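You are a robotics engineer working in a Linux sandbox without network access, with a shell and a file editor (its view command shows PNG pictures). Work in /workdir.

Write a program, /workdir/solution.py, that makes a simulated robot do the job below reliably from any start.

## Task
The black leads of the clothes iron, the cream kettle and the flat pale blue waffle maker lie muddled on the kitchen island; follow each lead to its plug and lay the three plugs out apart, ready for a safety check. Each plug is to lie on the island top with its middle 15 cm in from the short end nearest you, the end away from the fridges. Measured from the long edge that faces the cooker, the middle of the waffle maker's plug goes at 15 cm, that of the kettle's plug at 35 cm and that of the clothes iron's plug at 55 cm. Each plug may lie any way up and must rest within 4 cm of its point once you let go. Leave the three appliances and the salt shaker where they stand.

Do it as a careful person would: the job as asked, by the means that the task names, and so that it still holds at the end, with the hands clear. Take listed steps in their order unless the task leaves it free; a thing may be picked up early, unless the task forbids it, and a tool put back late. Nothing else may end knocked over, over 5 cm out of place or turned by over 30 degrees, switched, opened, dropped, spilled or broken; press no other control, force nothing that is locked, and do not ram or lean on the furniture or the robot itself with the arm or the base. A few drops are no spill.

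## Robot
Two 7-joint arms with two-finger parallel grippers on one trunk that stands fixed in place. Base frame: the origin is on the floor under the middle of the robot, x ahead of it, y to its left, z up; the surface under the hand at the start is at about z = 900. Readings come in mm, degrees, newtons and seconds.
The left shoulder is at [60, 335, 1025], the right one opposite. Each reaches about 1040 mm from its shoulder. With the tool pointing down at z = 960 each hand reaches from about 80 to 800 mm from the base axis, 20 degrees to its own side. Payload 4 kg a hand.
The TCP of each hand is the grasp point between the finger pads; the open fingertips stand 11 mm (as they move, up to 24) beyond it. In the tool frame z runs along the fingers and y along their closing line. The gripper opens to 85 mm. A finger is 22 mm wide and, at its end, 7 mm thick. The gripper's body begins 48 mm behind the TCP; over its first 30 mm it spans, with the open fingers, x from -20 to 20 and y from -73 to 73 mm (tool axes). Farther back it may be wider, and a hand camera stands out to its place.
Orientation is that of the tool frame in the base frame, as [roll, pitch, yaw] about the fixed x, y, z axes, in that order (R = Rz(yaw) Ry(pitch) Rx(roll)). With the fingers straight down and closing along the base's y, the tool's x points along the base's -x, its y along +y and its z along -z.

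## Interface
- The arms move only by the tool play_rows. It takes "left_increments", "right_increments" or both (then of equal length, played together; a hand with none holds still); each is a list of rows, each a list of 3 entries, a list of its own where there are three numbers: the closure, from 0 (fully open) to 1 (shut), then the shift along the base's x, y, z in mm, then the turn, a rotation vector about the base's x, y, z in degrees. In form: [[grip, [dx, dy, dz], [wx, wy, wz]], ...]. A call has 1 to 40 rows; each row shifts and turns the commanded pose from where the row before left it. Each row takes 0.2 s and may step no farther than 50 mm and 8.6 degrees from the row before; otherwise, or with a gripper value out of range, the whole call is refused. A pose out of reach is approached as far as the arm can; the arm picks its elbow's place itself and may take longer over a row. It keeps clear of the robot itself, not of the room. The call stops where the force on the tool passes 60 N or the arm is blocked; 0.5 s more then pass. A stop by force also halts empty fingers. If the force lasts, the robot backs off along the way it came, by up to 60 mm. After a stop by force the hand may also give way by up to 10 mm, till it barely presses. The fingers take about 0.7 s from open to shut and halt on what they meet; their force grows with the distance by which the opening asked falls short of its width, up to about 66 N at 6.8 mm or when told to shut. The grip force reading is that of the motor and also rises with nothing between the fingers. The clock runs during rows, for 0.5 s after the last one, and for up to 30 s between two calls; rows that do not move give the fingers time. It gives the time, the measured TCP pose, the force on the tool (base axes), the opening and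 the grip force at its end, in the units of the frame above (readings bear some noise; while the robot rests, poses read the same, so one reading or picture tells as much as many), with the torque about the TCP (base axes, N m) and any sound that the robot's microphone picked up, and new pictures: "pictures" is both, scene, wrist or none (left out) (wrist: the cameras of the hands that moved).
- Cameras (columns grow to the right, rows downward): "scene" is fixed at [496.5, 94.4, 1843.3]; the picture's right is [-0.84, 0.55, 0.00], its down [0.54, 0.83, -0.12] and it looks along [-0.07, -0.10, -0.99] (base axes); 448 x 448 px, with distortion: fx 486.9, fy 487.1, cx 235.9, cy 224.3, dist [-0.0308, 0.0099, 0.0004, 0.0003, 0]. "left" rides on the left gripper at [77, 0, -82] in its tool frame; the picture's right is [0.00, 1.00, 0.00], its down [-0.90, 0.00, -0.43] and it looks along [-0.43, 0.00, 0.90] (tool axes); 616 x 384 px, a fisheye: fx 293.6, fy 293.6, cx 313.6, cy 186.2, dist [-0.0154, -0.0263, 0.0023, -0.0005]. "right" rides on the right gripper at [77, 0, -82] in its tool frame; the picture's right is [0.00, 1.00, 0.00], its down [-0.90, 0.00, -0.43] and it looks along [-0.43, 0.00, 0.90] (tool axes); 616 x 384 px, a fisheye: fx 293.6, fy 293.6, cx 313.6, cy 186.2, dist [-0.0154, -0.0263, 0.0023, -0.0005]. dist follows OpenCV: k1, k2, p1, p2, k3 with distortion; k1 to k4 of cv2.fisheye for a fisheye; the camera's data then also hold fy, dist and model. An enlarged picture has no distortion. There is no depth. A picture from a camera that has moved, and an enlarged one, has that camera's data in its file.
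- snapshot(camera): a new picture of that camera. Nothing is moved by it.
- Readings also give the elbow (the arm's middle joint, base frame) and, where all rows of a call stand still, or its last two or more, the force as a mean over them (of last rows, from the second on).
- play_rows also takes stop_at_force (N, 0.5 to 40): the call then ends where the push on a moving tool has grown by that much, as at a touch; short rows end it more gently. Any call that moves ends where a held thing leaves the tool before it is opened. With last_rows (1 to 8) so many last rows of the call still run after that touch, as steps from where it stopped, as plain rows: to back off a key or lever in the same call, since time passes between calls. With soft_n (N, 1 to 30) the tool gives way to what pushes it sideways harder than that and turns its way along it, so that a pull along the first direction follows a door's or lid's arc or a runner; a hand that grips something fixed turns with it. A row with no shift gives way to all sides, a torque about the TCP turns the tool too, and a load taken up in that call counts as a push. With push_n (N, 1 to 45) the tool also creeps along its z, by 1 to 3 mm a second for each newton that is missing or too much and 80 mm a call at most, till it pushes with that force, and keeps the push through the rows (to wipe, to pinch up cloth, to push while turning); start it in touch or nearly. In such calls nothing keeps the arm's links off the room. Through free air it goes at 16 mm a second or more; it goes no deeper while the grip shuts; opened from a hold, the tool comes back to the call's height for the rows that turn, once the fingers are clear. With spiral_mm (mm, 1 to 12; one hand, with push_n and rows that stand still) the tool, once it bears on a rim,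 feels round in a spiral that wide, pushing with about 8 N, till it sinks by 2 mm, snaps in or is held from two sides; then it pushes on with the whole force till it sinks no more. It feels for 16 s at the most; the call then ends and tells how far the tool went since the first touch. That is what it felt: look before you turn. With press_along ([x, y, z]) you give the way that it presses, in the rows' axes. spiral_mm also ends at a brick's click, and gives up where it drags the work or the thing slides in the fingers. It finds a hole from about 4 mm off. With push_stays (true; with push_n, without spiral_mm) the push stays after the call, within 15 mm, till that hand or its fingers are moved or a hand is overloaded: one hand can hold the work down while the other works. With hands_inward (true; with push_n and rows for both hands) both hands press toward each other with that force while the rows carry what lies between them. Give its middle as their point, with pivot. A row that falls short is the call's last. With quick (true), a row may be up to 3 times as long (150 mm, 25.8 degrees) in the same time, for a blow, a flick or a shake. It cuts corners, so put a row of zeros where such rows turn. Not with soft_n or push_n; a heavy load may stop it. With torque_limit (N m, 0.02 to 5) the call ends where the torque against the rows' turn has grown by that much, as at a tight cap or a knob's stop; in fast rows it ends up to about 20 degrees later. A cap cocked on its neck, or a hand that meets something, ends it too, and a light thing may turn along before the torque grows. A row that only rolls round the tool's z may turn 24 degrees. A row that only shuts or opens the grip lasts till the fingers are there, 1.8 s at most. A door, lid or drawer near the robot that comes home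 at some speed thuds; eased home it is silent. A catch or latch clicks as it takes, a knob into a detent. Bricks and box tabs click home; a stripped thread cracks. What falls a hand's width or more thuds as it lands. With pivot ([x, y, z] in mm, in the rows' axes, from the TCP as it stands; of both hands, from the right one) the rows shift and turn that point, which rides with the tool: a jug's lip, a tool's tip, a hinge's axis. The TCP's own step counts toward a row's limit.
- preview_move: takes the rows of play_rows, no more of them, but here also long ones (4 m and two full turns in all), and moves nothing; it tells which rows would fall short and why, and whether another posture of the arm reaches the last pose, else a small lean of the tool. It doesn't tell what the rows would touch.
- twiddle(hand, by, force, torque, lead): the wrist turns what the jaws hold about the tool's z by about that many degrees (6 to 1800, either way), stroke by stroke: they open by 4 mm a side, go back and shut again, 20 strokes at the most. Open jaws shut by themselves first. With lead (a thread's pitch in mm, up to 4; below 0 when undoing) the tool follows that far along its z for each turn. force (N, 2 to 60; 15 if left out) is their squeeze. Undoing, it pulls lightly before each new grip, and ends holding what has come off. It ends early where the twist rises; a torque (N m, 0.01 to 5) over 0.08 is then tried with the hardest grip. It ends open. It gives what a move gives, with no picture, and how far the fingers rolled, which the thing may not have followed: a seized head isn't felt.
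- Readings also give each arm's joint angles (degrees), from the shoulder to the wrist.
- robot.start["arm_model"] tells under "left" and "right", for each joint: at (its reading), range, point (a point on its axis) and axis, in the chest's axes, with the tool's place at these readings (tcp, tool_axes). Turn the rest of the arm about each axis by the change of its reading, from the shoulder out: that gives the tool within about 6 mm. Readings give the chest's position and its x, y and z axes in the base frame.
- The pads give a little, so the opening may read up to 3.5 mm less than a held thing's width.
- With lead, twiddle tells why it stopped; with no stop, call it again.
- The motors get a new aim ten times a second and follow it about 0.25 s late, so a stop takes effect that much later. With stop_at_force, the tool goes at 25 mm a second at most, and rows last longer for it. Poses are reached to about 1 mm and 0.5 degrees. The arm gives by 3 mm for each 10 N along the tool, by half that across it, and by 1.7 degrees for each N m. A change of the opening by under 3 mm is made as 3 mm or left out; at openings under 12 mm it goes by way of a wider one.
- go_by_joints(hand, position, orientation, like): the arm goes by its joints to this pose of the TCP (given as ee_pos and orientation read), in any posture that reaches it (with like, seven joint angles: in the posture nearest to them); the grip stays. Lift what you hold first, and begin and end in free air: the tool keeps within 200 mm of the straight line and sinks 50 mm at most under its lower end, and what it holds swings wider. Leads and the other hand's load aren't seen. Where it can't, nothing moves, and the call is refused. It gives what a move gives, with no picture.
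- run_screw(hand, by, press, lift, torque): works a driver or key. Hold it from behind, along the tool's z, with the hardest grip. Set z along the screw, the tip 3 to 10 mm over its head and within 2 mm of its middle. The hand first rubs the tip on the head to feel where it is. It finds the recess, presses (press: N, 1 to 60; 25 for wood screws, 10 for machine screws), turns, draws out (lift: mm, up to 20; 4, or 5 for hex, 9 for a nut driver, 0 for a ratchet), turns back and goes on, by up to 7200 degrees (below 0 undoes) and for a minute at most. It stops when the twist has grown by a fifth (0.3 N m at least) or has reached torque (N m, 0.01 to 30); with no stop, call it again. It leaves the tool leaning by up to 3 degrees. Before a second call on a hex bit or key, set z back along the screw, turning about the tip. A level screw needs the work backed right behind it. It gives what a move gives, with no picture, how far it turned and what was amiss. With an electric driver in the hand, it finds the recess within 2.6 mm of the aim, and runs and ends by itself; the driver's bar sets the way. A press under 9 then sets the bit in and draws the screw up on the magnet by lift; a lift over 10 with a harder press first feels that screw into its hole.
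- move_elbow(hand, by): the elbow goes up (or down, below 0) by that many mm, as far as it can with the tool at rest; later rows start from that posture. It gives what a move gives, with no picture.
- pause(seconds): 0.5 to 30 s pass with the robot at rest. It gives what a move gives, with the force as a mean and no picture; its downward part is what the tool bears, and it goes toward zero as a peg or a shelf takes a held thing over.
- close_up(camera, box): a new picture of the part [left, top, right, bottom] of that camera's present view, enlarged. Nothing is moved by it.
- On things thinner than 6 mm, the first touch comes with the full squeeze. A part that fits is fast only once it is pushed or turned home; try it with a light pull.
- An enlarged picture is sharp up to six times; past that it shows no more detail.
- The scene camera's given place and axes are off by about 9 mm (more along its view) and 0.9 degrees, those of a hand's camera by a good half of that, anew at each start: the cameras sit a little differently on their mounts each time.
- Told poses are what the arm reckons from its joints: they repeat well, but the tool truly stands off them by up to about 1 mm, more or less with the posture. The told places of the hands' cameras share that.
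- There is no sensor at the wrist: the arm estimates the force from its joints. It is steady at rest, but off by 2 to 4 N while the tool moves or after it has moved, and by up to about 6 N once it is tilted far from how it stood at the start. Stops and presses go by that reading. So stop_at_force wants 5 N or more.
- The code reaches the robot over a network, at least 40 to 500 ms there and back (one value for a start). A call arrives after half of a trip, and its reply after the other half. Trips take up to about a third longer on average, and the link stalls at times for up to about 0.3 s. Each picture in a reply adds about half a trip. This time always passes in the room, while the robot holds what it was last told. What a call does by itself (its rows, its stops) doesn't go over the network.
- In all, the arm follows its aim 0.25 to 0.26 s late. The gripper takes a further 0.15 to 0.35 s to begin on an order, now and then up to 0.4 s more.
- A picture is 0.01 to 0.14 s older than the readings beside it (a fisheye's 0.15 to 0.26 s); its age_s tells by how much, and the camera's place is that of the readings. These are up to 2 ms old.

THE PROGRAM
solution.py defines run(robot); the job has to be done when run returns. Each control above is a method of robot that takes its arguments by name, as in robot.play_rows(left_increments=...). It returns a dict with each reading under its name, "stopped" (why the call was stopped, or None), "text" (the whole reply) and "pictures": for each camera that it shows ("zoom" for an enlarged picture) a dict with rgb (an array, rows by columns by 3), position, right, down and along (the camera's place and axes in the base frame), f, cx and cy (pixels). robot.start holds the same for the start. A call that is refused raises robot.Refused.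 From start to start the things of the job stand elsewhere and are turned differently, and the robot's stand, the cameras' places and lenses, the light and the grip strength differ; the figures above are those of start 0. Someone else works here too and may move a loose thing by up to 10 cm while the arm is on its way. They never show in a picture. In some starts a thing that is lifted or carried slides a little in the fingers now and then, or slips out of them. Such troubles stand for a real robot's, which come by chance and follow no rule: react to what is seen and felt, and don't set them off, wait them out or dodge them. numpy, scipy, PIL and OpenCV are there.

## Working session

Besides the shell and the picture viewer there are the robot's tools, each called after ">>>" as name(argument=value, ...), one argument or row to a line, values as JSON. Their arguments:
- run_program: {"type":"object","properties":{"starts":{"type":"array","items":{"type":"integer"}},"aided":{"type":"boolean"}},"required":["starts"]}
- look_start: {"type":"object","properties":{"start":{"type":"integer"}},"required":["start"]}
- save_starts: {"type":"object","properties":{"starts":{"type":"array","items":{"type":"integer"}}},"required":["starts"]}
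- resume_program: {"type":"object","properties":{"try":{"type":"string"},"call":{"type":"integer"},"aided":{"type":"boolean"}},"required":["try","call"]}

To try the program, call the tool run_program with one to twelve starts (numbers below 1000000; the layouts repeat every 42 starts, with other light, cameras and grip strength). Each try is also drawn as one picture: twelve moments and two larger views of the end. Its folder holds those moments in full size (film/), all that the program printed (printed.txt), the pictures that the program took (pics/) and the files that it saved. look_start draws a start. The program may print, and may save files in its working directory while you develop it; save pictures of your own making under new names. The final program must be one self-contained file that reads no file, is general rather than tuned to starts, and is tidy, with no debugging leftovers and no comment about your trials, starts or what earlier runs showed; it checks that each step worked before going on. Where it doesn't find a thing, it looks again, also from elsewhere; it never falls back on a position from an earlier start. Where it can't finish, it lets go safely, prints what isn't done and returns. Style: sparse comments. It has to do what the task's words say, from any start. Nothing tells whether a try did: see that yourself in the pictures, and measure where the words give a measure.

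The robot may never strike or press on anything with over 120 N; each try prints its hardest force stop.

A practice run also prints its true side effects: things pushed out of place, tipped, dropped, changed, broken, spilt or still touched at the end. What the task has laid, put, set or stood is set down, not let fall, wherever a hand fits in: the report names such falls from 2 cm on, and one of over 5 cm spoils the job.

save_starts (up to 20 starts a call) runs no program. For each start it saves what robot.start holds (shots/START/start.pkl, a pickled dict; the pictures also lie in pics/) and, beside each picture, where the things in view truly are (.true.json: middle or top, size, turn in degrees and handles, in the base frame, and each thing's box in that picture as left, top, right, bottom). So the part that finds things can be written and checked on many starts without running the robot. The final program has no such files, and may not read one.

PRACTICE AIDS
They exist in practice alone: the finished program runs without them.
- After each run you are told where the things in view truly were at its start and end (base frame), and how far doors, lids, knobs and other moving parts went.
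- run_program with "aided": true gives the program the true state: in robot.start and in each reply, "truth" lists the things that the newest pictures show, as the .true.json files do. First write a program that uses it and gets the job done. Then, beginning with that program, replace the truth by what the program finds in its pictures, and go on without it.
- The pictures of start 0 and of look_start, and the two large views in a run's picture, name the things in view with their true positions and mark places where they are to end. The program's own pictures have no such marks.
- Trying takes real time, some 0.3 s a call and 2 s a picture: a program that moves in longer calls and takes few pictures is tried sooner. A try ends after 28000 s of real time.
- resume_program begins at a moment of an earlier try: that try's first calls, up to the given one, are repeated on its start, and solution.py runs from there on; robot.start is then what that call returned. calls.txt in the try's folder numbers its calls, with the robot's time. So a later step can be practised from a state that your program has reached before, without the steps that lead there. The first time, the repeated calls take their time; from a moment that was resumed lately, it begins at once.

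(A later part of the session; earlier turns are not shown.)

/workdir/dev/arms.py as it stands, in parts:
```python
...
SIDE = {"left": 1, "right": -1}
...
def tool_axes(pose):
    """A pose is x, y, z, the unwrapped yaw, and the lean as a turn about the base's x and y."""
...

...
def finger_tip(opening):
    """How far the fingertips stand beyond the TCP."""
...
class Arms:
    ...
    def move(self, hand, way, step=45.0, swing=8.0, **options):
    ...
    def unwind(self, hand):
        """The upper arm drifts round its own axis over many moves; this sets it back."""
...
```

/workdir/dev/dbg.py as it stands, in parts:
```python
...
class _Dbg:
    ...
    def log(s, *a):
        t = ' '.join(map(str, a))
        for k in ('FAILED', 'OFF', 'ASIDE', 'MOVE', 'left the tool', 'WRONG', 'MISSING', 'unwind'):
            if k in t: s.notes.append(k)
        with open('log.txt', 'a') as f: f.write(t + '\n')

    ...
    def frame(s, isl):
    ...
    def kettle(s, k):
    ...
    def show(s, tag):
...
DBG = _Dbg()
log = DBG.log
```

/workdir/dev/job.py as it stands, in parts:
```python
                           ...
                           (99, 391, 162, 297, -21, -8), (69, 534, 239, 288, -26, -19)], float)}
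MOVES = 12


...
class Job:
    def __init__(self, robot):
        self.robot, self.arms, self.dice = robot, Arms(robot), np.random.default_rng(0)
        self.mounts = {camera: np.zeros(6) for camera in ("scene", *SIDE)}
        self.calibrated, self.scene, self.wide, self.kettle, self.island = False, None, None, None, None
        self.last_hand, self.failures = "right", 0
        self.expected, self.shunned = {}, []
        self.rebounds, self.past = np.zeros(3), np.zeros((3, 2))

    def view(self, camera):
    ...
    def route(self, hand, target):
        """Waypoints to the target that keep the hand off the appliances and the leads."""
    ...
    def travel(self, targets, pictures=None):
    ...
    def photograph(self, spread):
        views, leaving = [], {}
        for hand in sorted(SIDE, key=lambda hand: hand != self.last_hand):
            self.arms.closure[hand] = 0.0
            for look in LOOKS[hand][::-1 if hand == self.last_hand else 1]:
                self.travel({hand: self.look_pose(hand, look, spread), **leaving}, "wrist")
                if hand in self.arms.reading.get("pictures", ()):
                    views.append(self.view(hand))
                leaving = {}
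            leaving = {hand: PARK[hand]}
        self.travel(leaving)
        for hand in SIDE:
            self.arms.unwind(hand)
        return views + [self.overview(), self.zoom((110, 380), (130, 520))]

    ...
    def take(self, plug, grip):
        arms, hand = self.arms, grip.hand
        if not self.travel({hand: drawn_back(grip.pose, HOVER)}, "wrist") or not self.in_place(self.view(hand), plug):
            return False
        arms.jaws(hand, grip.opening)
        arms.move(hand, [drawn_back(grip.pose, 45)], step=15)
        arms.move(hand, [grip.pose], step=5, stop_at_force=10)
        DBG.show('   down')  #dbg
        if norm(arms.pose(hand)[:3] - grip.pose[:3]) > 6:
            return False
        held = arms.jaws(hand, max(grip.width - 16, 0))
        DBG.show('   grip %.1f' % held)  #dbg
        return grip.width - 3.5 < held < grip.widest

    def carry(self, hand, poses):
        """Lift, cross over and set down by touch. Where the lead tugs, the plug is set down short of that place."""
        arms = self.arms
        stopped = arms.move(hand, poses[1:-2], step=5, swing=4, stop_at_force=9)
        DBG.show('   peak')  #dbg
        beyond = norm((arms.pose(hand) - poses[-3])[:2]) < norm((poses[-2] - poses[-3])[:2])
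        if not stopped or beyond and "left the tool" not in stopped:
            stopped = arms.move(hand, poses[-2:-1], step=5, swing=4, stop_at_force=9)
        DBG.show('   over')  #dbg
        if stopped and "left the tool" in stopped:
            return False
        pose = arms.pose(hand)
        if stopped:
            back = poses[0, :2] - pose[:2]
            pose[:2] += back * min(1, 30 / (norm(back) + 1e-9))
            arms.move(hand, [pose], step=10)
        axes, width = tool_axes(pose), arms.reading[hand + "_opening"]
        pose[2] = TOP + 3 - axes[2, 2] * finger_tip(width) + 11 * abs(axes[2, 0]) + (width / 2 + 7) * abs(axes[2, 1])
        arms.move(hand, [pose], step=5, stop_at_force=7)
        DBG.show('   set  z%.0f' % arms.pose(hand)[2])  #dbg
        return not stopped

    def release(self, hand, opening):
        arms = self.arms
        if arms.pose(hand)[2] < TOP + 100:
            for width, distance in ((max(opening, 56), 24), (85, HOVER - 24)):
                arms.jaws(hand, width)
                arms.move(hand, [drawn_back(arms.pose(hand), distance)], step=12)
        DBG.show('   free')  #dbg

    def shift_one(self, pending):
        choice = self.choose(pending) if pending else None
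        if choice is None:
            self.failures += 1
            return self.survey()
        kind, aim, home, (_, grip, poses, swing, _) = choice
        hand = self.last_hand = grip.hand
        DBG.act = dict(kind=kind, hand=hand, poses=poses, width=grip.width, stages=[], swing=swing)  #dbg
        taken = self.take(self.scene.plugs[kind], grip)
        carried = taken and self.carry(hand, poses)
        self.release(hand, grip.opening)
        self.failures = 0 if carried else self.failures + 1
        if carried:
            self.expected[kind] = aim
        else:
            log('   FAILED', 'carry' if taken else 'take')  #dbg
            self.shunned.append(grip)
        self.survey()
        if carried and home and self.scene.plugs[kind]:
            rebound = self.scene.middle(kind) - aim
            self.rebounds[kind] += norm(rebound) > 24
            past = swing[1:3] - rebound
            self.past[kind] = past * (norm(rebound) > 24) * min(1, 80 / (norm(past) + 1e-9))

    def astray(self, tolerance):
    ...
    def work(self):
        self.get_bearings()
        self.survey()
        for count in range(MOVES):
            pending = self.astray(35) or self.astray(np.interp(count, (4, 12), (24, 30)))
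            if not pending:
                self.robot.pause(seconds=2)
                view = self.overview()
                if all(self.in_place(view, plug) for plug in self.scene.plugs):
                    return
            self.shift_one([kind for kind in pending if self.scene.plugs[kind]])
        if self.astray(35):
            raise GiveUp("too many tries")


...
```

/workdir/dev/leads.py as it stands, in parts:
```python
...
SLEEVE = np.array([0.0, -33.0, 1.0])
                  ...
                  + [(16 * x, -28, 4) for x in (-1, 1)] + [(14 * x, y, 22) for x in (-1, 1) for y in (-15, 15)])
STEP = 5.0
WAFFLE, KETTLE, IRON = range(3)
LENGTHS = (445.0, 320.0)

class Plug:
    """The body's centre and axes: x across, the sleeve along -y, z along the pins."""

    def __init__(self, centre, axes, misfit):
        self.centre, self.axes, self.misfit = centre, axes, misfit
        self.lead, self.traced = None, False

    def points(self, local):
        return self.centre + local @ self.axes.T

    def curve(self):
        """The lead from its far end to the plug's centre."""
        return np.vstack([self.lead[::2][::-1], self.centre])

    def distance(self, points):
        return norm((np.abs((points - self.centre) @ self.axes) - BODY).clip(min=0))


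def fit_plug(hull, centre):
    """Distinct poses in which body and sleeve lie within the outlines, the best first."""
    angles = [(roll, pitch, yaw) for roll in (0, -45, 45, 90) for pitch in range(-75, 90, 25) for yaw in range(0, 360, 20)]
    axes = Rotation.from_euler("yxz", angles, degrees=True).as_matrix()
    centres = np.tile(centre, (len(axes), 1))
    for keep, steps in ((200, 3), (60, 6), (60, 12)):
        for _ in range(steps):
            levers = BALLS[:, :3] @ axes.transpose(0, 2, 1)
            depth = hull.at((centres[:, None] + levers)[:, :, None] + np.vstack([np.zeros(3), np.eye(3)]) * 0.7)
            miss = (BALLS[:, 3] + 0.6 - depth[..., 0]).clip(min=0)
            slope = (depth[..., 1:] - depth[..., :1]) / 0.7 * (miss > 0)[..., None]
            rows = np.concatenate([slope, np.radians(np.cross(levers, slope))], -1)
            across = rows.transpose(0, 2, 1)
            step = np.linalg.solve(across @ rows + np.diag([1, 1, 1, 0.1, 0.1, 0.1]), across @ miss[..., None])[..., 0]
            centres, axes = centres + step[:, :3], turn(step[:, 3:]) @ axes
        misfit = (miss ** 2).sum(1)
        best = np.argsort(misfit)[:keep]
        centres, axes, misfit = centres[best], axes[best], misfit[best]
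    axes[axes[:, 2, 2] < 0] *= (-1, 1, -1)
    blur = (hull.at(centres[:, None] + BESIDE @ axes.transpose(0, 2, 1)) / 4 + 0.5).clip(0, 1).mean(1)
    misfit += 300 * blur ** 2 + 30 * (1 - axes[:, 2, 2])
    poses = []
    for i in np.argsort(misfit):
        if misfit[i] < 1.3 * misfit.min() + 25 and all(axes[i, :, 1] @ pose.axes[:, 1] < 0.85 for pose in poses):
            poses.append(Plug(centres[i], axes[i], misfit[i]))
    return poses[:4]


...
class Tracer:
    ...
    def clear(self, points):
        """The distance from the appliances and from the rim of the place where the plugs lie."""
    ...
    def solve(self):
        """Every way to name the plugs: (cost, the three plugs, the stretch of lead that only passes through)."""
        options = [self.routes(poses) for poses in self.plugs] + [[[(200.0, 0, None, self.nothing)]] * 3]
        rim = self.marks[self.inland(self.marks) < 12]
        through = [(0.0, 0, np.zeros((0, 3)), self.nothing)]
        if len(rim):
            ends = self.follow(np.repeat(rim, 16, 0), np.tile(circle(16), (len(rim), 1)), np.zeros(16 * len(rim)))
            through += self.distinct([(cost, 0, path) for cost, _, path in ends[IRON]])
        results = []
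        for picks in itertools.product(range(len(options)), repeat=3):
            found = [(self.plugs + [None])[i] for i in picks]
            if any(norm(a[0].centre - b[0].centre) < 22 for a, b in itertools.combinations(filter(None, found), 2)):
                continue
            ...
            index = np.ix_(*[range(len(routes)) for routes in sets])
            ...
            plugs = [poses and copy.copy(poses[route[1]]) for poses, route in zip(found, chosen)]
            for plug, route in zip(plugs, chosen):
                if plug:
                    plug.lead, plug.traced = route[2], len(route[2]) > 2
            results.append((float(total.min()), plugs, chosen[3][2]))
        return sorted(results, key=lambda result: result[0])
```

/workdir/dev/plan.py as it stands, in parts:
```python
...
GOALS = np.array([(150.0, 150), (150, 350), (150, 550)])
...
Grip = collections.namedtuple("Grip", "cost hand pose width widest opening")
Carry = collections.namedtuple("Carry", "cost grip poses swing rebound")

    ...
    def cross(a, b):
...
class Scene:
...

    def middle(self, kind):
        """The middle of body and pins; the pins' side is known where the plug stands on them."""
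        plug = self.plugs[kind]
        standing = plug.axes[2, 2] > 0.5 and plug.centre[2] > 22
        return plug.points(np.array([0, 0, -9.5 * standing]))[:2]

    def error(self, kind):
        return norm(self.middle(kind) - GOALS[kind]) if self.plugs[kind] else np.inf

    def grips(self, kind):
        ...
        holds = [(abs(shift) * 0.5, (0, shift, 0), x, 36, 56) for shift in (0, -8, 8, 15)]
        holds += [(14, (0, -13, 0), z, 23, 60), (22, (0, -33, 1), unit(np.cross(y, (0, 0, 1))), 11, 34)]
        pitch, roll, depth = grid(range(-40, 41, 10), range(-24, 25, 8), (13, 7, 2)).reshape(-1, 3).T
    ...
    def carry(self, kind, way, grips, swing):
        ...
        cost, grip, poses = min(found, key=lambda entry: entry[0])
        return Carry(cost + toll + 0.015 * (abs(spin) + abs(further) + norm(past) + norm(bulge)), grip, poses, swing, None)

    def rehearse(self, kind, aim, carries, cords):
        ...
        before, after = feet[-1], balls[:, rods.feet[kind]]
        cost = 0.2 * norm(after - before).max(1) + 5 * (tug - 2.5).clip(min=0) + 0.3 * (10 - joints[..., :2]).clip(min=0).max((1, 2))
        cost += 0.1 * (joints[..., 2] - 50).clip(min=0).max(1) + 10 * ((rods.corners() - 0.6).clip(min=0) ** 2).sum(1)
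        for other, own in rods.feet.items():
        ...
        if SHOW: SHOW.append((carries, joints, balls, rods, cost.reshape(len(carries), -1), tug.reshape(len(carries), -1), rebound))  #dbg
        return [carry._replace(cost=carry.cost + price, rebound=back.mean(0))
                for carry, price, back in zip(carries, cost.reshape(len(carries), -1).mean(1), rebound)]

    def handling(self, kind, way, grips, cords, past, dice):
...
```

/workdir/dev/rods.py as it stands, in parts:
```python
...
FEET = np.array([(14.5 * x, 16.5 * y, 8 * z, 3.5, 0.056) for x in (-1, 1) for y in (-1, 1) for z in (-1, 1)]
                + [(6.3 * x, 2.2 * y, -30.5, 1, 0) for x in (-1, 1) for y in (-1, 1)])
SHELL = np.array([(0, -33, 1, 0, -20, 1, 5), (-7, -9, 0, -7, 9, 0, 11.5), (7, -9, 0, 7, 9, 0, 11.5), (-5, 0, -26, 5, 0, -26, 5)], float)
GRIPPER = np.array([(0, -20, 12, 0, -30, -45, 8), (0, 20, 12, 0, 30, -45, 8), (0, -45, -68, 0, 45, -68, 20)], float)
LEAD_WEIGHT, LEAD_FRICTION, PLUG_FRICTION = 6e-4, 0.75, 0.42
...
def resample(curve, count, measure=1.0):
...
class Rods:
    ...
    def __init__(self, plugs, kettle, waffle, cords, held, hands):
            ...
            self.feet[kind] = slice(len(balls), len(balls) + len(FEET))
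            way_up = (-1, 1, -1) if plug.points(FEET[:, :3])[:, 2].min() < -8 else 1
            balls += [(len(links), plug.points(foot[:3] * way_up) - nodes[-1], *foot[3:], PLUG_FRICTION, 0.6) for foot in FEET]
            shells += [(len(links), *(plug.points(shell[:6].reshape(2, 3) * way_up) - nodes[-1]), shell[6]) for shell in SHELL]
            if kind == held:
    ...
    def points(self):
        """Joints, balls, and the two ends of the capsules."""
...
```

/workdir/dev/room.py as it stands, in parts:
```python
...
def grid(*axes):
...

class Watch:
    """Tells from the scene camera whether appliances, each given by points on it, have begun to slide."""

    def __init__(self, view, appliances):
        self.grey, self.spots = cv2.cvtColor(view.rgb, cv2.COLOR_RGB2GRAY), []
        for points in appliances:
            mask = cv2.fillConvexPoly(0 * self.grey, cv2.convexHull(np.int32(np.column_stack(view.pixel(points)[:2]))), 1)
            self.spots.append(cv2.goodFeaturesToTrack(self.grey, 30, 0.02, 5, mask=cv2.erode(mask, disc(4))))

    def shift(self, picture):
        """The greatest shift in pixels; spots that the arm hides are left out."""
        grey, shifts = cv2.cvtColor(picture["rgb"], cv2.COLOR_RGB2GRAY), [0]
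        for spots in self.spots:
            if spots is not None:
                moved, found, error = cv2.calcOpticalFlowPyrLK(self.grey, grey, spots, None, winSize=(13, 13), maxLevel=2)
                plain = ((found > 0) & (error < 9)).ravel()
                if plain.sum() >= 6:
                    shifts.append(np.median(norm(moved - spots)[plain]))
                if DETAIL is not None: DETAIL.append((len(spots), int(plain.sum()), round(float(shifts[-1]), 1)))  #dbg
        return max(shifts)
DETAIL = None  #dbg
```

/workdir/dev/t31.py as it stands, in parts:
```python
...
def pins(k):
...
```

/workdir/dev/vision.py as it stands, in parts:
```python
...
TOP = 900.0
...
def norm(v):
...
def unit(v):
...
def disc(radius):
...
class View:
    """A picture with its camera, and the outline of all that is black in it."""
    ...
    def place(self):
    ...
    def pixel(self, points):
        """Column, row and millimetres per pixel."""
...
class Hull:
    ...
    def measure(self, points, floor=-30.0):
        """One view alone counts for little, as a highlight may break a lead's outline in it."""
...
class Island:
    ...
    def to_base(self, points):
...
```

```bash
cd /workdir/dev; cp job.py job_015.py; cp plan.py plan_015.py; cp leads.py leads_015.py; cp rods.py rods_015.py
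python - <<'EOF'
import re
def sub(f,a,b):
    s=open(f).read(); assert s.count(a)==1,(f,a,s.count(a)); open(f,'w').write(s.replace(a,b))
sub('leads.py','LENGTHS = (445.0, 320.0)','LENGTHS = (450.0, 323.0)')
sub('leads.py','STEP = 5.0\n','PINS = grid((-6.3, 6.3), (-1.5, 1.5), (-17, -21, -25, -29)).reshape(-1, 3)\nSTEP = 5.0\n')
sub('leads.py','x across, the sleeve along -y, z along the pins.','x across, the sleeve along -y, the pins along -z.')
sub('leads.py','''            poses.append(Plug(centres[i], axes[i], misfit[i]))
''','''            pins = centres[i] + np.array([PINS, -PINS]) @ axes[i].T
            seen = hull.measure(pins, -8).clip(-8, 2).mean(1) + (pins[..., 2].min(1) + 6).clip(max=0)
            poses.append(Plug(centres[i], axes[i] * ((1, 1, 1), (-1, 1, -1))[seen.argmax()], misfit[i]))
''')
sub('leads.py','''            for plug, route in zip(plugs, chosen):
                if plug:
                    plug.lead, plug.traced = route[2], len(route[2]) > 2
''','''            for plug, route, length in zip(plugs, chosen, (*LENGTHS, np.inf)):
                if plug:
                    plug.lead, plug.traced = route[2], abs(STEP * len(route[2]) / length - 1) < 0.25
''')
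sub('rods.py','''            way_up = (-1, 1, -1) if plug.points(FEET[:, :3])[:, 2].min() < -8 else 1
''','')
sub('rods.py','foot[:3] * way_up','foot[:3]')
sub('rods.py','shell[:6].reshape(2, 3) * way_up','shell[:6].reshape(2, 3)')
sub('rods.py','(0, -20, 12, 0, -30, -45, 8), (0, 20, 12, 0, 30, -45, 8), (0, -45, -68, 0, 45, -68, 20)','(0, -20, 12, 0, -36, -45, 10), (0, 20, 12, 0, 36, -45, 10), (0, -45, -68, 0, 45, -68, 23)')
sub('plan.py','''        """The middle of body and pins; the pins' side is known where the plug stands on them."""
        plug = self.plugs[kind]
        standing = plug.axes[2, 2] > 0.5 and plug.centre[2] > 22
        return plug.points(np.array([0, 0, -9.5 * standing]))[:2]

    def error(self, kind):
        return norm(self.middle(kind) - GOALS[kind]) if self.plugs[kind] else np.inf
''','''        """The middle of body and pins, seen from above."""
        return self.plugs[kind].points(np.array([0, 0, -9.5]))[:2]

    def error(self, kind):
        """How far a plug is from its point; infinite where it is missing or its lead holds it clear of the top."""
        plug = self.plugs[kind]
        lying = plug and (plug.points(FEET[:, :3])[:, 2] - FEET[:, 3]).min() < 10
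        return norm(self.middle(kind) - GOALS[kind]) if lying else np.inf
''')
sub('plan.py','(22, (0, -33, 1), unit(np.cross(y, (0, 0, 1))), 11, 34)','(30 + 60 * abs(y[2]), SLEEVE, unit(np.cross(y, (0, 0, 1))), 11, 34)')
sub('plan.py','"cost grip poses swing rebound")','"cost grip poses swing rebound tug")')
sub('plan.py','grip, poses, swing, None)','grip, poses, swing, None, np.inf)')
sub('plan.py','''        cost = 0.2 * norm(after - before).max(1) + 5 * (tug - 2.5).clip(min=0) + 0.3 * (10 - joints[..., :2]).clip(min=0).max((1, 2))
''','''        excess = (tug - 2.5).clip(0, 12)
        cost = 0.2 * norm(after - before).max(1) + 5 * excess + 0.5 * excess ** 2 + 0.3 * (10 - joints[..., :2]).clip(min=0).max((1, 2))
''')
sub('plan.py','''        return [carry._replace(cost=carry.cost + price, rebound=back.mean(0))
                for carry, price, back in zip(carries, cost.reshape(len(carries), -1).mean(1), rebound)]
''','''        return [carry._replace(cost=carry.cost + price.mean(), rebound=back.mean(0), tug=pull.max())
                for carry, price, back, pull in zip(carries, np.split(cost, len(carries)), rebound, np.split(tug, len(carries)))]
''')
EOF
cat sv.py; cat t40.py | head -40
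```

```text
"""sv.py run 0 1 2 ... : traced leads per survey, with over/under, beside the scene zoom"""
import sys,pickle,glob
from plan import *
from sheet import sheet
COL=[(255,160,0),(0,220,255),(255,0,255),(0,255,0)]
def load(run,i):
    d=pickle.load(open(glob.glob(f'/workdir/runs/{run}/s{i}.pkl')[0],'rb')); isl=Island(*d['island'])
    plugs=[]
    for p in d['plugs']:
        q=None
        if p: q=Plug.__new__(Plug); vars(q).update(p)
        plugs.append(q)
    return d,isl,plugs
def views(d,which=slice(None)):
    vs=[]
    for p,g in list(zip(d['pics'],d['nudges']))[which]:
        v=View(p,p['cam'],d['mounts']); v.nudge=g; v.place(); vs.append(v)
    return vs
def draw(d,isl,plugs,name,S=0.8,box=(0,420,60,620)):
    v=views(d,slice(-2,-1))[0]; G=grid(np.arange(box[0],box[1],1/S),np.arange(box[2],box[3],1/S),[10])[:,:,0]
    im=np.nan_to_num(colours(v,isl.to_base(G)))[...,::-1].clip(0,255).astype('u1').copy(); im=(im*.6+70).astype('u1')
    px=lambda P:np.int32((((P[...,1::-1]-(box[2],box[0]))*S)*8).round())
    for p in d['strays']: cv2.circle(im,px(p),6,(0,0,255),-1,shift=3)
    segs=[]
    for p,c in zip(plugs,COL):
        if not p: continue
        segs+=[((a[2]+b[2])/2,a,b,c) for a,b in zip(p.lead,p.lead[1:])]
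        cv2.polylines(im,[px(p.points(np.array([[0,-33,0],[0,-20,0],[18,-20,0],[18,20,0],[-18,20,0],[-18,-20,0],[0,-20,0.]])))],False,c,1,cv2.LINE_AA,3)
    for z,a,b,c in sorted(segs,key=lambda s:s[0]):
        n=unit(np.array([a[1]-b[1],b[0]-a[0],0]))*3.8
        cv2.fillConvexPoly(im,px(np.array([a+n,b+n,b-n,a-n])),(0,0,0),cv2.LINE_AA,3)
        k=np.clip(.55+z/90,0,1); w=np.clip((z-40)/40,0,.7); e=(b-a)*.15
        cv2.line(im,px(a-e),px(b+e),tuple(float(x*k*(1-w)+255*w) for x in c),2,cv2.LINE_AA,3)
    for g in GOALS: cv2.drawMarker(im,px(g)//8,(0,255,0),0,8)
    cv2.putText(im,name,(5,18),0,.6,(0,0,0),2); return im
if __name__=='__main__':
    out=[]
    for a in sys.argv[1:]:
        if 'start' in a: run=a; continue
        out.append(draw(*load(run,int(a)),run.split('start')[1]+'/'+a))
    sheet(out,'/workdir/view/a.png',336,1800)
import sys,time,pickle,plan
from plan import *
from sheet import sheet
np.set_printoptions(linewidth=200,suppress=True)
def scene_of(run,i):
    d=pickle.load(open(f'/workdir/light/{run}_{i}.pkl','rb')); isl=Island(*d['island']); ps=[]
    for p in d['plugs']:
        q=None
        if p: q=Plug.__new__(Plug); vars(q).update(p)
        ps.append(q)
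    return Scene(isl,d['solid'],isl.from_base(np.r_[d['K'],TOP])[:2],ps,d['leads'],d['strays'])
def panel(sc,kind,c,name,S=0.8):
    im=np.full((int(440*S),int(560*S),3),255,'u1'); px=lambda P:np.int32(((P[...,1::-1]+(10,10))*S*8).round())
    line=lambda P,col,t=1,cl=False: cv2.polylines(im,[px(P)],cl,col,t,cv2.LINE_AA,3)
    line(np.array([[430.,0],[0,0],[0,550]]),(0,0,0)); line(sc.kettle+90*circle(40)[:,:2],(0,0,0),1,True)
    for k,p in enumerate(sc.plugs):
        if p: line(np.vstack([p.centre,p.lead]),(190,190,190) if k<2 else (255,200,255),3); cv2.circle(im,px(p.centre),110,(190,190,190),1,cv2.LINE_AA,3)
    for g in GOALS: cv2.circle(im,px(g),int(40*S*8),(0,200,0),1,cv2.LINE_AA,3)
    line(sc.island.from_base(c.poses[:,:3]),(0,160,255))
    msg=''
    for carries,joints,balls,rods,cost,tug,reb in plan.SHOW[1:]:
        for i,q in enumerate(carries):
            if q.swing is c.swing:
                E=len(joints)//len(carries)
                for e,col in zip(range(E),[(255,0,0),(0,130,0),(0,0,255)]):
                    cut=np.flatnonzero(np.diff(rods.roots,axis=0).any(1))+1
                    for J,f in zip(np.split(joints[i*E+e],cut),rods.feet.values()):
                        m=balls[i*E+e,f].mean(0); line(np.vstack([J,m]),col); cv2.circle(im,px(m),40,col,-1,cv2.LINE_AA,3)
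                msg='sim %s tug %s reb %s'%(cost[i].round(),tug[i].round(1),norm(reb[i,:,1:]).round())
    cv2.putText(im,name,(15,25),0,.5,(0,0,0),1); cv2.putText(im,' '.join('%.3g'%x for x in c.swing.round(1)),(15,42),0,.4,(0,0,0),1); return im,msg
if __name__=='__main__':
    out=[]
    for a in sys.argv[1:]:
        run,i,k=a.split(':'); k=int(k); sc=scene_of(run,i); t=time.time(); g=sc.grips(k)
        ways=sc.ways(k,sc.plugs[k].centre[:2],GOALS[k],[p.centre[:2] for j,p in enumerate(sc.plugs) if p and j!=k]); way=min(ways,key=lambda w:w[0])[1]
        plan.SHOW[:]=[0]; c=sc.handling(k,way,g,CORDS,np.zeros(2),np.random.default_rng(0)); im,msg=panel(sc,k,c,a); out.append(im)
        print(a,'%.0fs'%(time.time()-t),'grip %.0f cost %.0f'%(c.grip.cost,c.cost),c.swing.round(1),msg,[len(s[0]) for s in plan.SHOW[1:]],[round(s[4].mean(1).min()) for s in plan.SHOW[1:]],flush=True)
    sheet(out,'/workdir/view/a.png',352,1800)
```

```bash
cd /workdir/dev; python - <<'EOF'
def sub(f,a,b):
    s=open(f).read(); assert s.count(a)==1,(f,a,s.count(a)); open(f,'w').write(s.replace(a,b))
s=open('job.py').read()
a=s.index('    def carry(self, hand, poses):'); b=s.index('    def release(self')
s=s[:a]+'''    def haul(self, hand, way, stretch, trail):
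        """Goes stretch by stretch until the lead tugs or an appliance begins to slide; returns why it stopped, or None."""
        arms, way = self.arms, np.vstack([trail[-1][0], way])
        length = norm(np.diff(way * LEVER, axis=0)).sum()
        for poses in np.array_split(resample(way, int(length / 4) + 2, LEVER)[1:], int(length / stretch) + 1):
            stopped = arms.move(hand, poses, step=6, swing=7, stop_at_force=9, pictures="scene")
            trail.append((arms.pose(hand), np.array(arms.reading[hand + "_force"])))
            if self.watch.slid(arms.reading["pictures"]["scene"]):
                self.slides += 1
                log('   SLIDE', self.watch.shift)  #dbg
                return stopped or "sliding"
            if stopped or norm(trail[-1][1] - trail[0][1]) > 10:
                return stopped or "tugging"
        return None

    def carry(self, hand, poses, tug):
        """Lift, cross over and set down by touch. Where the lead holds it back, the plug is set down short of that place."""
        arms, stretch = self.arms, 10 if self.slides else 18 if tug > 3.5 else 35
        trail = [(arms.pose(hand), np.array(arms.reading[hand + "_force"]))]
        stopped = self.haul(hand, poses[1:-2], stretch, trail)
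        DBG.show('   peak')  #dbg
        beyond = norm((arms.pose(hand) - poses[-3])[:2]) < norm((poses[-2] - poses[-3])[:2])
        if not stopped or beyond and "left the tool" not in stopped:
            stopped = self.haul(hand, poses[-2:-1], stretch, trail)
        DBG.show('   over')  #dbg
        log('   forces', [round(float(norm(f - trail[0][1]))) for _, f in trail], 'tug %.1f' % tug, stopped and stopped[:20])  #dbg
        if stopped and "left the tool" in stopped:
            return False
        if stopped:
            back = np.array([pose for pose, _ in trail[::-1]])
            arms.move(hand, back[1:][np.r_[0, np.cumsum(norm(np.diff(back * LEVER, axis=0)))][:-1] < 45], step=10)
        pose, width = arms.pose(hand), arms.reading[hand + "_opening"]
        axes = tool_axes(pose)
        pose[2] = TOP + 3 - axes[2, 2] * finger_tip(width) + 11 * abs(axes[2, 0]) + (width / 2 + 7) * abs(axes[2, 1])
        arms.move(hand, [pose], step=5, stop_at_force=7)
        DBG.show('   set  z%.0f' % arms.pose(hand)[2])  #dbg
        return not stopped

'''+s[b:]
open('job.py','w').write(s)
sub('job.py','MOVES = 12\n','LEVER = np.array([1, 1, 1, 0.6, 0.6, 0.6])\nMOVES = 14\n')
sub('job.py','self.last_hand, self.failures = "right", 0','self.last_hand, self.failures, self.slides, self.watch = "right", 0, 0, None')
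sub('job.py','''        self.travel(leaving)
        for hand in SIDE:
            self.arms.unwind(hand)
''','''        self.travel(leaving)
        for hand in SIDE:
            self.arms.unwind(hand)
''')
sub('job.py','''        return grip.width - 3.5 < held < grip.widest''','''        return (grip.width - 3.5 if grip.width > 11 else 3) < held < grip.widest''')
sub('job.py','kind, aim, home, (_, grip, poses, swing, _) = choice','kind, aim, home, (_, grip, poses, swing, _, tug) = choice')
sub('job.py','''        taken = self.take(self.scene.plugs[kind], grip)
        carried = taken and self.carry(hand, poses)
''','''        self.watch = Watch(View(self.robot.snapshot(camera="scene")["pictures"]["scene"], "scene", self.mounts), self.scene.appliances())
        taken = self.take(self.scene.plugs[kind], grip)
        carried = taken and self.carry(hand, poses, tug if kind != IRON else 0)
''')
sub('job.py','''            self.shunned.append(grip)
''','''            self.rebounds[kind] += taken
            self.shunned.append(grip)
''')
sub('job.py','pending = self.astray(35) or self.astray(np.interp(count, (4, 12), (24, 30)))','pending = self.astray(np.interp(count, (6, 14), (29, 34)))')
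sub('plan.py','''    def middle(self, kind):''','''    def appliances(self):
        """Points on the kettle and on the waffle maker, in the base frame."""
        points = self.solid.data
        near = norm(points[:, :2] - self.kettle) < 100
        return [self.island.to_base(points[part]) for part in (near & (points[:, 2] > 120), ~near & (points[:, 1] < self.kettle[1] - 90))]

    def middle(self, kind):''')
s=open('room.py').read()
a=s.index('class Watch:')
s=s[:a]+'''class Watch:
    """Tells from the scene camera whether appliances, each given by points on it, have begun to slide."""

    def __init__(self, view, appliances):
        self.grey, self.spots, self.shift = cv2.cvtColor(view.rgb, cv2.COLOR_RGB2GRAY), [], 0.0
        for points in filter(len, appliances):
            mask = cv2.fillConvexPoly(0 * self.grey, cv2.convexHull(np.int32(np.column_stack(view.pixel(points)[:2]))), 1)
            self.spots.append(cv2.goodFeaturesToTrack(self.grey, 30, 0.02, 5, mask=cv2.erode(mask, disc(4))))

    def slid(self, picture):
        """Whether one has gone some pixels further; spots that the arm hides are left out."""
        grey, before = cv2.cvtColor(picture["rgb"], cv2.COLOR_RGB2GRAY), self.shift
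        for spots in self.spots:
            if spots is not None:
                moved, found, error = cv2.calcOpticalFlowPyrLK(self.grey, grey, spots, None, winSize=(13, 13), maxLevel=2)
                plain = ((found > 0) & (error < 9)).ravel()
                if plain.sum() >= 6 and np.median(norm(moved - spots)[plain]) > before + 3:
                    self.shift = np.median(norm(moved - spots)[plain])
                DETAIL.append((int(plain.sum()), round(float(np.median(norm(moved - spots)[plain])), 1) if plain.any() else -1))  #dbg
        return self.shift > before
DETAIL = []  #dbg
'''
open('room.py','w').write(s)
sub('job.py','''        if stopped and "left the tool" in stopped:
            return False
        if stopped:''','''        log('   watch', [(min(d[0] for d in DETAIL[k::2]), max(d[1] for d in DETAIL[k::2] if d[0] >= 6 or d is DETAIL[k])) for k in (0, 1)]); DETAIL.clear()  #dbg
        if stopped and "left the tool" in stopped:
            return False
        if stopped:''')
sub('dbg.py',"'unwind'):","'SLIDE'):")
EOF
python build.py; grep -n "def resample" -A4 rods.py; grep -rn "pictures" /workdir/runs/015_start27/calls.txt | head -3; head -30 /workdir/runs/015_start27/calls.txt | cut -c1-200
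```

```text
1571 lines
26:def resample(curve, count, measure=1.0):
27-    along = np.r_[0, np.cumsum(norm(np.diff(curve * measure, axis=0)))]
28-    return np.column_stack([np.interp(np.linspace(0, along[-1], count), along, values) for values in curve.T])
29-
30-
1 7.7 s play_rows
2 12.2 s play_rows
3 14.7 s play_rows
4 17.8 s play_rows
5 20.4 s play_rows
6 23.5 s play_rows
7 26.3 s play_rows
8 30.2 s play_rows
9 32.6 s play_rows
10 36.1 s play_rows
11 36.2 s close_up
12 36.4 s close_up
13 58.0 s play_rows
14 60.2 s play_rows
15 61.2 s play_rows
16 63.6 s play_rows
17 65.2 s play_rows
18 71.8 s play_rows
19 72.5 s play_rows
20 74.9 s play_rows
21 76.3 s play_rows
22 77.3 s play_rows
23 78.9 s play_rows
24 80.2 s play_rows
25 82.8 s play_rows
26 85.2 s play_rows
27 89.1 s play_rows
28 91.8 s play_rows
29 94.9 s play_rows
30 97.5 s play_rows
```

>>> run_program(
  starts=[27,28,30,31,32,33,34,35],
  aided=true,
)

```text
start 27: the program ran to its end; ended at 696 s after 268 calls; force stops 0; side effects: none; picture: runs/016_start27/film.png
truly, at the start (base frame, mm): waffle iron plug middle [538.0, -194.0, 921.0], turned 42.0 degrees; island top top [887.0, -329.0, 900.0], turned -45.0 degrees; kettle base plug middle [661.0, -41.0, 921.0], turned 38.0 degrees; iron plug middle [636.0, 54.0, 921.0], turned -138.0 degrees; waffle iron cord middle [626.0, -209.0, 939.0]; kettle lid middle [730.0, -188.0, 1115.0], turned to -0.0 degrees (shut 0.0, open 82.0); kettle base cord middle [673.0, -88.0, 950.0]; kettle middle [751.0, -169.0, 1014.0], turned 45.0 degrees
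truly, at the end (base frame, mm): waffle iron plug middle [427.0, -146.0, 921.0], turned 28.0 degrees; island top top [887.0, -329.0, 900.0], turned -45.0 degrees; kettle base plug middle [551.0, 6.0, 921.0], turned 36.0 degrees; iron plug middle [688.0, 155.0, 921.0], turned -138.0 degrees; waffle iron lid middle [628.0, -402.0, 955.0], turned to -0.0 degrees (shut 0.0, open 100.0); waffle iron middle [635.0, -408.0, 931.0], turned 45.0 degrees; waffle iron dial middle [758.0, -461.0, 931.0], turned to 0.0 degrees (shut 0.0, open 200.0); waffle iron cord middle [560.0, -193.0, 937.0]
truly, parts that move: kettle lid turns from 0 (shut) to 82 (open) degrees: -0 at the start, -0 to -0 on the way, -0 at the end; waffle iron lid turns from 0 (shut) to 100 (open) degrees: -0 at the start, -0 to -0 on the way, -0 at the end; waffle iron dial turns from 0 (shut) to 200 (open) degrees: 0 at the start, 0 to 0 on the way, 0 at the end; kettle switch turns from 0 (shut) to 14 (open) degrees: 0 at the start, 0 to 0 on the way, 0 at the end; right stool seat slides from 0 (shut) to 140 (open) mm: 135 at the start, 135 to 135 on the way, 135 at the end; iron heat dial turns from 0 (shut) to 270 (open) degrees: 0 at the start, 0 to 0 on the way, 0 at the end
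The three plugs lie at their points.
[26.  6.  4.] surveys 9 {'MOVE': 7, 'WRONG': 1} {} t696 real 1907

start 28: the program ran to its end; ended at 1454 s after 461 calls; force stops 0; side effects: none; picture: runs/016_start28/film.png
truly, at the start (base frame, mm): waffle iron plug middle [596.0, -153.0, 921.0], turned 131.0 degrees; island top top [958.0, -329.0, 900.0], turned -45.0 degrees; kettle base plug middle [714.0, -58.0, 921.0], turned -52.0 degrees; iron plug middle [735.0, 61.0, 921.0], turned 21.0 degrees; kettle base cord middle [657.0, -123.0, 921.0]; waffle iron cord middle [682.0, -143.0, 956.0]; kettle lid middle [801.0, -188.0, 1115.0], turned to -0.0 degrees (shut 0.0, open 82.0); waffle iron lid middle [699.0, -402.0, 955.0], turned to -0.0 degrees (shut 0.0, open 100.0); kettle middle [821.0, -169.0, 1014.0], turned 45.0 degrees; iron cord middle [790.0, -135.0, 916.0]; waffle iron middle [705.0, -408.0, 931.0], turned 45.0 degrees; kettle base middle [799.0, -191.0, 911.0], turned 45.0 degrees
truly, at the end (base frame, mm): waffle iron plug middle [516.0, 25.0, 919.0], turned 77.0 degrees; island top top [958.0, -329.0, 900.0], turned -45.0 degrees; kettle base plug middle [726.0, -63.0, 921.0], turned -56.0 degrees; iron plug middle [735.0, 59.0, 921.0], turned 25.0 degrees; waffle iron lid middle [699.0, -402.0, 955.0], turned to -0.0 degrees (shut 0.0, open 100.0); waffle iron middle [705.0, -408.0, 931.0], turned 45.0 degrees
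truly, parts that move: kettle lid turns from 0 (shut) to 82 (open) degrees: -0 at the start, -0 to -0 on the way, -0 at the end; waffle iron lid turns from 0 (shut) to 100 (open) degrees: -0 at the start, -0 to -0 on the way, -0 at the end; kettle switch turns from 0 (shut) to 14 (open) degrees: 0 at the start, 0 to 0 on the way, 0 at the end; right stool seat slides from 0 (shut) to 140 (open) mm: 135 at the start, 135 to 135 on the way, 135 at the end; iron heat dial turns from 0 (shut) to 270 (open) degrees: 0 at the start, 0 to 0 on the way, 0 at the end
Not done (too many tries): the plug of the waffle maker and of the kettle and of the clothes iron.
[162. 130.  95.] surveys 15 {'ASIDE': 7, 'MOVE': 14} {} t1454 real 4167

start 30: the program ran to its end; ended at 1068 s after 334 calls; force stops 0; side effects: none; picture: runs/016_start30/film.png
truly, at the start (base frame, mm): waffle iron plug middle [510.0, -92.0, 921.0], turned 80.0 degrees; kettle base plug middle [630.0, -55.0, 921.0], turned -97.0 degrees; iron plug middle [706.0, 85.0, 921.0], turned -80.0 degrees; waffle iron cord middle [652.0, -94.0, 929.0]; kettle base cord middle [604.0, -24.0, 909.0]; kettle lid middle [766.0, -153.0, 1115.0], turned to -0.0 degrees (shut 0.0, open 82.0); waffle iron lid middle [664.0, -367.0, 955.0], turned to -0.0 degrees (shut 0.0, open 100.0); kettle middle [786.0, -133.0, 1014.0], turned 45.0 degrees; waffle iron middle [670.0, -373.0, 931.0], turned 45.0 degrees; kettle base middle [764.0, -156.0, 911.0], turned 45.0 degrees; iron cord middle [734.0, 21.0, 865.0]
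truly, at the end (base frame, mm): waffle iron plug middle [448.0, -89.0, 922.0], turned 64.0 degrees; island top top [923.0, -293.0, 900.0], turned -45.0 degrees; kettle base plug middle [600.0, 47.0, 921.0], turned -6.0 degrees; iron plug middle [723.0, 187.0, 921.0], turned -80.0 degrees; waffle iron lid middle [664.0, -367.0, 955.0], turned to -0.0 degrees (shut 0.0, open 100.0); waffle iron middle [670.0, -373.0, 931.0], turned 45.0 degrees; waffle iron dial middle [793.0, -425.0, 931.0], turned to 0.0 degrees (shut 0.0, open 200.0)
truly, parts that move: kettle lid turns from 0 (shut) to 82 (open) degrees: -0 at the start, -0 to -0 on the way, -0 at the end; waffle iron lid turns from 0 (shut) to 100 (open) degrees: -0 at the start, -0 to -0 on the way, -0 at the end; waffle iron dial turns from 0 (shut) to 200 (open) degrees: 0 at the start, 0 to 0 on the way, 0 at the end; kettle switch turns from 0 (shut) to 14 (open) degrees: 0 at the start, 0 to 0 on the way, 0 at the end; right stool seat slides from 0 (shut) to 140 (open) mm: 135 at the start, 135 to 135 on the way, 135 at the end; iron heat dial turns from 0 (shut) to 270 (open) degrees: 0 at the start, 0 to 0 on the way, 0 at the end
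The three plugs lie at their points.
[10. 17.  3.] surveys 11 {'ASIDE': 2, 'FAILED': 3, 'left the tool': 2, 'MOVE': 10} {} t1067 real 3014

start 31: the program ran to its end; ended at 1312 s after 503 calls; force stops 0; side effects: kettle was pushed out of place; picture: runs/016_start31/film.png
truly, at the start (base frame, mm): waffle iron plug middle [567.0, -49.0, 921.0], turned 143.0 degrees; island top top [887.0, -329.0, 900.0], turned -45.0 degrees; kettle base plug middle [643.0, -69.0, 921.0], turned 71.0 degrees; iron plug middle [688.0, 30.0, 921.0], turned -157.0 degrees; waffle iron cord middle [577.0, -129.0, 922.0]; kettle base cord middle [665.0, -72.0, 948.0]; kettle lid middle [730.0, -188.0, 1115.0], turned to -0.0 degrees (shut 0.0, open 82.0); kettle middle [751.0, -169.0, 1014.0], turned 45.0 degrees; waffle iron lid middle [628.0, -402.0, 955.0], turned to -0.0 degrees (shut 0.0, open 100.0); kettle base middle [728.0, -191.0, 911.0], turned 45.0 degrees; waffle iron middle [635.0, -408.0, 931.0], turned 45.0 degrees
truly, at the end (base frame, mm): waffle iron plug middle [534.0, 61.0, 919.0], turned 150.0 degrees; island top top [887.0, -329.0, 900.0], turned -45.0 degrees; kettle base plug middle [553.0, 23.0, 916.0], turned 10.0 degrees; iron plug middle [317.0, -89.0, 921.0], turned -84.0 degrees; waffle iron lid middle [628.0, -402.0, 955.0], turned to -0.0 degrees (shut 0.0, open 100.0); waffle iron middle [635.0, -408.0, 931.0], turned 45.0 degrees; waffle iron dial middle [758.0, -461.0, 931.0], turned to 0.0 degrees (shut 0.0, open 200.0)
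truly, parts that move: kettle lid turns from 0 (shut) to 82 (open) degrees: -0 at the start, -0 to -0 on the way, -0 at the end; waffle iron lid turns from 0 (shut) to 100 (open) degrees: -0 at the start, -0 to -0 on the way, -0 at the end; waffle iron dial turns from 0 (shut) to 200 (open) degrees: 0 at the start, 0 to 0 on the way, 0 at the end; kettle switch turns from 0 (shut) to 14 (open) degrees: 0 at the start, 0 to 0 on the way, 0 at the end; iron heat dial turns from 0 (shut) to 270 (open) degrees: 0 at the start, 0 to 0 on the way, 0 at the end; right stool seat slides from 0 (shut) to 140 (open) mm: 135 at the start, 135 to 135 on the way, 135 at the end
Not done (too many tries): the plug of the waffle maker and of the clothes iron.
[232.  15. 442.] surveys 16 {'MOVE': 14, 'ASIDE': 2, 'SLIDE': 2, 'left the tool': 3, 'FAILED': 10, 'WRONG': 10} {'kettle lid': 108, 'kettle': 124, 'kettle base': 108, 'kettle switch': 168} t1312 real 4088

start 32: the program ran to its end; ended at 769 s after 231 calls; force stops 0; side effects: none; picture: runs/016_start32/film.png
truly, at the start (base frame, mm): waffle iron plug middle [633.0, -113.0, 920.0], turned -119.0 degrees; island top top [958.0, -329.0, 900.0], turned -45.0 degrees; kettle base plug middle [688.0, -46.0, 921.0], turned -160.0 degrees; iron plug middle [761.0, 62.0, 921.0], turned 16.0 degrees; waffle iron cord middle [652.0, -104.0, 922.0]; kettle base cord middle [710.0, -17.0, 921.0]; kettle lid middle [801.0, -188.0, 1115.0], turned to -0.0 degrees (shut 0.0, open 82.0); waffle iron lid middle [699.0, -402.0, 955.0], turned to -0.0 degrees (shut 0.0, open 100.0); kettle middle [821.0, -169.0, 1014.0], turned 45.0 degrees; iron cord middle [799.0, -110.0, 918.0]; kettle base middle [799.0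, -191.0, 911.0], turned 45.0 degrees; waffle iron middle [705.0, -408.0, 931.0], turned 45.0 degrees
truly, at the end (base frame, mm): waffle iron plug middle [476.0, -135.0, 921.0], turned -171.0 degrees; island top top [958.0, -329.0, 900.0], turned -45.0 degrees; kettle base plug middle [596.0, 16.0, 921.0], turned 104.0 degrees; iron plug middle [760.0, 151.0, 921.0], turned 21.0 degrees; waffle iron lid middle [699.0, -402.0, 955.0], turned to -0.0 degrees (shut 0.0, open 100.0); waffle iron middle [705.0, -408.0, 931.0], turned 45.0 degrees
truly, parts that move: kettle lid turns from 0 (shut) to 82 (open) degrees: -0 at the start, -0 to -0 on the way, -0 at the end; waffle iron lid turns from 0 (shut) to 100 (open) degrees: -0 at the start, -0 to -0 on the way, -0 at the end; kettle switch turns from 0 (shut) to 14 (open) degrees: 0 at the start, 0 to 0 on the way, 0 at the end; right stool seat slides from 0 (shut) to 140 (open) mm: 135 at the start, 135 to 135 on the way, 135 at the end; iron heat dial turns from 0 (shut) to 270 (open) degrees: 0 at the start, 0 to 0 on the way, 0 at the end
The three plugs lie at their points.
[ 3. 23.  1.] surveys 9 {'FAILED': 2, 'MOVE': 8, 'ASIDE': 1} {} t769 real 2032

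start 33: the program ran to its end; ended at 1287 s after 413 calls; force stops 0; side effects: none; picture: runs/016_start33/film.png
truly, at the start (base frame, mm): waffle iron plug middle [522.0, -112.0, 920.0], turned 24.0 degrees; island top top [958.0, -258.0, 900.0], turned -45.0 degrees; kettle base plug middle [603.0, -35.0, 921.0], turned 16.0 degrees; iron plug middle [732.0, 89.0, 921.0], turned 27.0 degrees; waffle iron cord middle [566.0, -172.0, 922.0]; kettle base cord middle [669.0, -111.0, 912.0]; waffle iron lid middle [699.0, -331.0, 955.0], turned to -0.0 degrees (shut 0.0, open 100.0)
truly, at the end (base frame, mm): waffle iron plug middle [450.0, -82.0, 924.0], turned 33.0 degrees; island top top [958.0, -258.0, 900.0], turned -45.0 degrees; kettle base plug middle [615.0, 84.0, 921.0], turned 10.0 degrees; iron plug middle [759.0, 219.0, 921.0], turned 29.0 degrees; waffle iron lid middle [699.0, -331.0, 955.0], turned to -0.0 degrees (shut 0.0, open 100.0); waffle iron middle [705.0, -338.0, 931.0], turned 45.0 degrees
truly, parts that move: waffle iron lid turns from 0 (shut) to 100 (open) degrees: -0 at the start, -0 to -0 on the way, -0 at the end; kettle lid turns from 0 (shut) to 82 (open) degrees: -0 at the start, -0 to -0 on the way, -0 at the end; waffle iron dial turns from 0 (shut) to 200 (open) degrees: 0 at the start, 0 to 0 on the way, 0 at the end; kettle switch turns from 0 (shut) to 14 (open) degrees: 0 at the start, 0 to 0 on the way, 0 at the end; iron heat dial turns from 0 (shut) to 270 (open) degrees: 0 at the start, 0 to 0 on the way, 0 at the end; right stool seat slides from 0 (shut) to 140 (open) mm: 135 at the start, 135 to 135 on the way, 135 at the end
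The three plugs lie at their points.
[34.  4.  3.] surveys 12 {'MOVE': 11, 'ASIDE': 4} {} t1286 real 3549

start 34: the program ran to its end; ended at 1130 s after 396 calls; force stops 0; side effects: none; picture: runs/016_start34/film.png
truly, at the start (base frame, mm): waffle iron plug middle [536.0, -49.0, 921.0], turned -98.0 degrees; island top top [887.0, -329.0, 900.0], turned -45.0 degrees; kettle base plug middle [690.0, -8.0, 921.0], turned -14.0 degrees; iron plug middle [673.0, 84.0, 921.0], turned -131.0 degrees; waffle iron cord middle [487.0, -160.0, 912.0]; kettle base cord middle [612.0, -97.0, 917.0]; kettle lid middle [730.0, -188.0, 1115.0], turned to -0.0 degrees (shut 0.0, open 82.0); kettle middle [751.0, -169.0, 1014.0], turned 45.0 degrees; waffle iron lid middle [628.0, -402.0, 955.0], turned to -0.0 degrees (shut 0.0, open 100.0)
truly, at the end (base frame, mm): waffle iron plug middle [418.0, -139.0, 918.0], turned -129.0 degrees; island top top [887.0, -329.0, 900.0], turned -45.0 degrees; kettle base plug middle [555.0, 23.0, 920.0], turned -2.0 degrees; iron plug middle [688.0, 148.0, 921.0], turned -129.0 degrees; waffle iron lid middle [628.0, -402.0, 955.0], turned to -0.0 degrees (shut 0.0, open 100.0); waffle iron middle [635.0, -408.0, 931.0], turned 45.0 degrees; waffle iron cord middle [459.0, -209.0, 919.0]; waffle iron dial middle [758.0, -461.0, 931.0], turned to 0.0 degrees (shut 0.0, open 200.0)
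truly, parts that move: kettle lid turns from 0 (shut) to 82 (open) degrees: -0 at the start, -0 to -0 on the way, -0 at the end; waffle iron lid turns from 0 (shut) to 100 (open) degrees: -0 at the start, -0 to -0 on the way, -0 at the end; waffle iron dial turns from 0 (shut) to 200 (open) degrees: 0 at the start, 0 to 0 on the way, 0 at the end; kettle switch turns from 0 (shut) to 14 (open) degrees: 0 at the start, 0 to 0 on the way, 0 at the end; right stool seat slides from 0 (shut) to 140 (open) mm: 135 at the start, 135 to 135 on the way, 135 at the end; iron heat dial turns from 0 (shut) to 270 (open) degrees: 0 at the start, 0 to 0 on the way, 0 at the end
Not done (too many tries): the plug of the clothes iron.
[15. 16.  3.] surveys 15 {'ASIDE': 2, 'MOVE': 14, 'FAILED': 5} {} t1129 real 2957

start 35: the program ran to its end; ended at 346 s after 108 calls; force stops 0; side effects: none; picture: runs/016_start35/film.png
truly, at the start (base frame, mm): waffle iron plug middle [594.0, -63.0, 921.0], turned -120.0 degrees; island top top [958.0, -258.0, 900.0], turned -45.0 degrees; kettle base plug middle [714.0, 61.0, 921.0], turned -117.0 degrees; iron plug middle [717.0, 144.0, 921.0], turned -43.0 degrees; kettle base cord middle [648.0, 16.0, 911.0]
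truly, at the end (base frame, mm): waffle iron plug middle [475.0, -57.0, 921.0], turned -12.0 degrees; island top top [958.0, -258.0, 900.0], turned -45.0 degrees; kettle base plug middle [614.0, 78.0, 921.0], turned -63.0 degrees; iron plug middle [757.0, 217.0, 921.0], turned -43.0 degrees; waffle iron lid middle [699.0, -331.0, 955.0], turned to -0.0 degrees (shut 0.0, open 100.0); waffle iron middle [705.0, -338.0, 931.0], turned 45.0 degrees; waffle iron cord middle [533.0, -191.0, 911.0]
truly, parts that move: waffle iron lid turns from 0 (shut) to 100 (open) degrees: -0 at the start, -0 to -0 on the way, -0 at the end; kettle lid turns from 0 (shut) to 82 (open) degrees: -0 at the start, -0 to -0 on the way, -0 at the end; waffle iron dial turns from 0 (shut) to 200 (open) degrees: 0 at the start, 0 to 0 on the way, 0 at the end; kettle switch turns from 0 (shut) to 14 (open) degrees: 0 at the start, 0 to 0 on the way, 0 at the end; right stool seat slides from 0 (shut) to 140 (open) mm: 135 at the start, 135 to 135 on the way, 135 at the end; iron heat dial turns from 0 (shut) to 270 (open) degrees: 0 at the start, 0 to 0 on the way, 0 at the end
The three plugs lie at their points.
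[4. 5. 6.] surveys 4 {'MOVE': 3} {} t345 real 985
```

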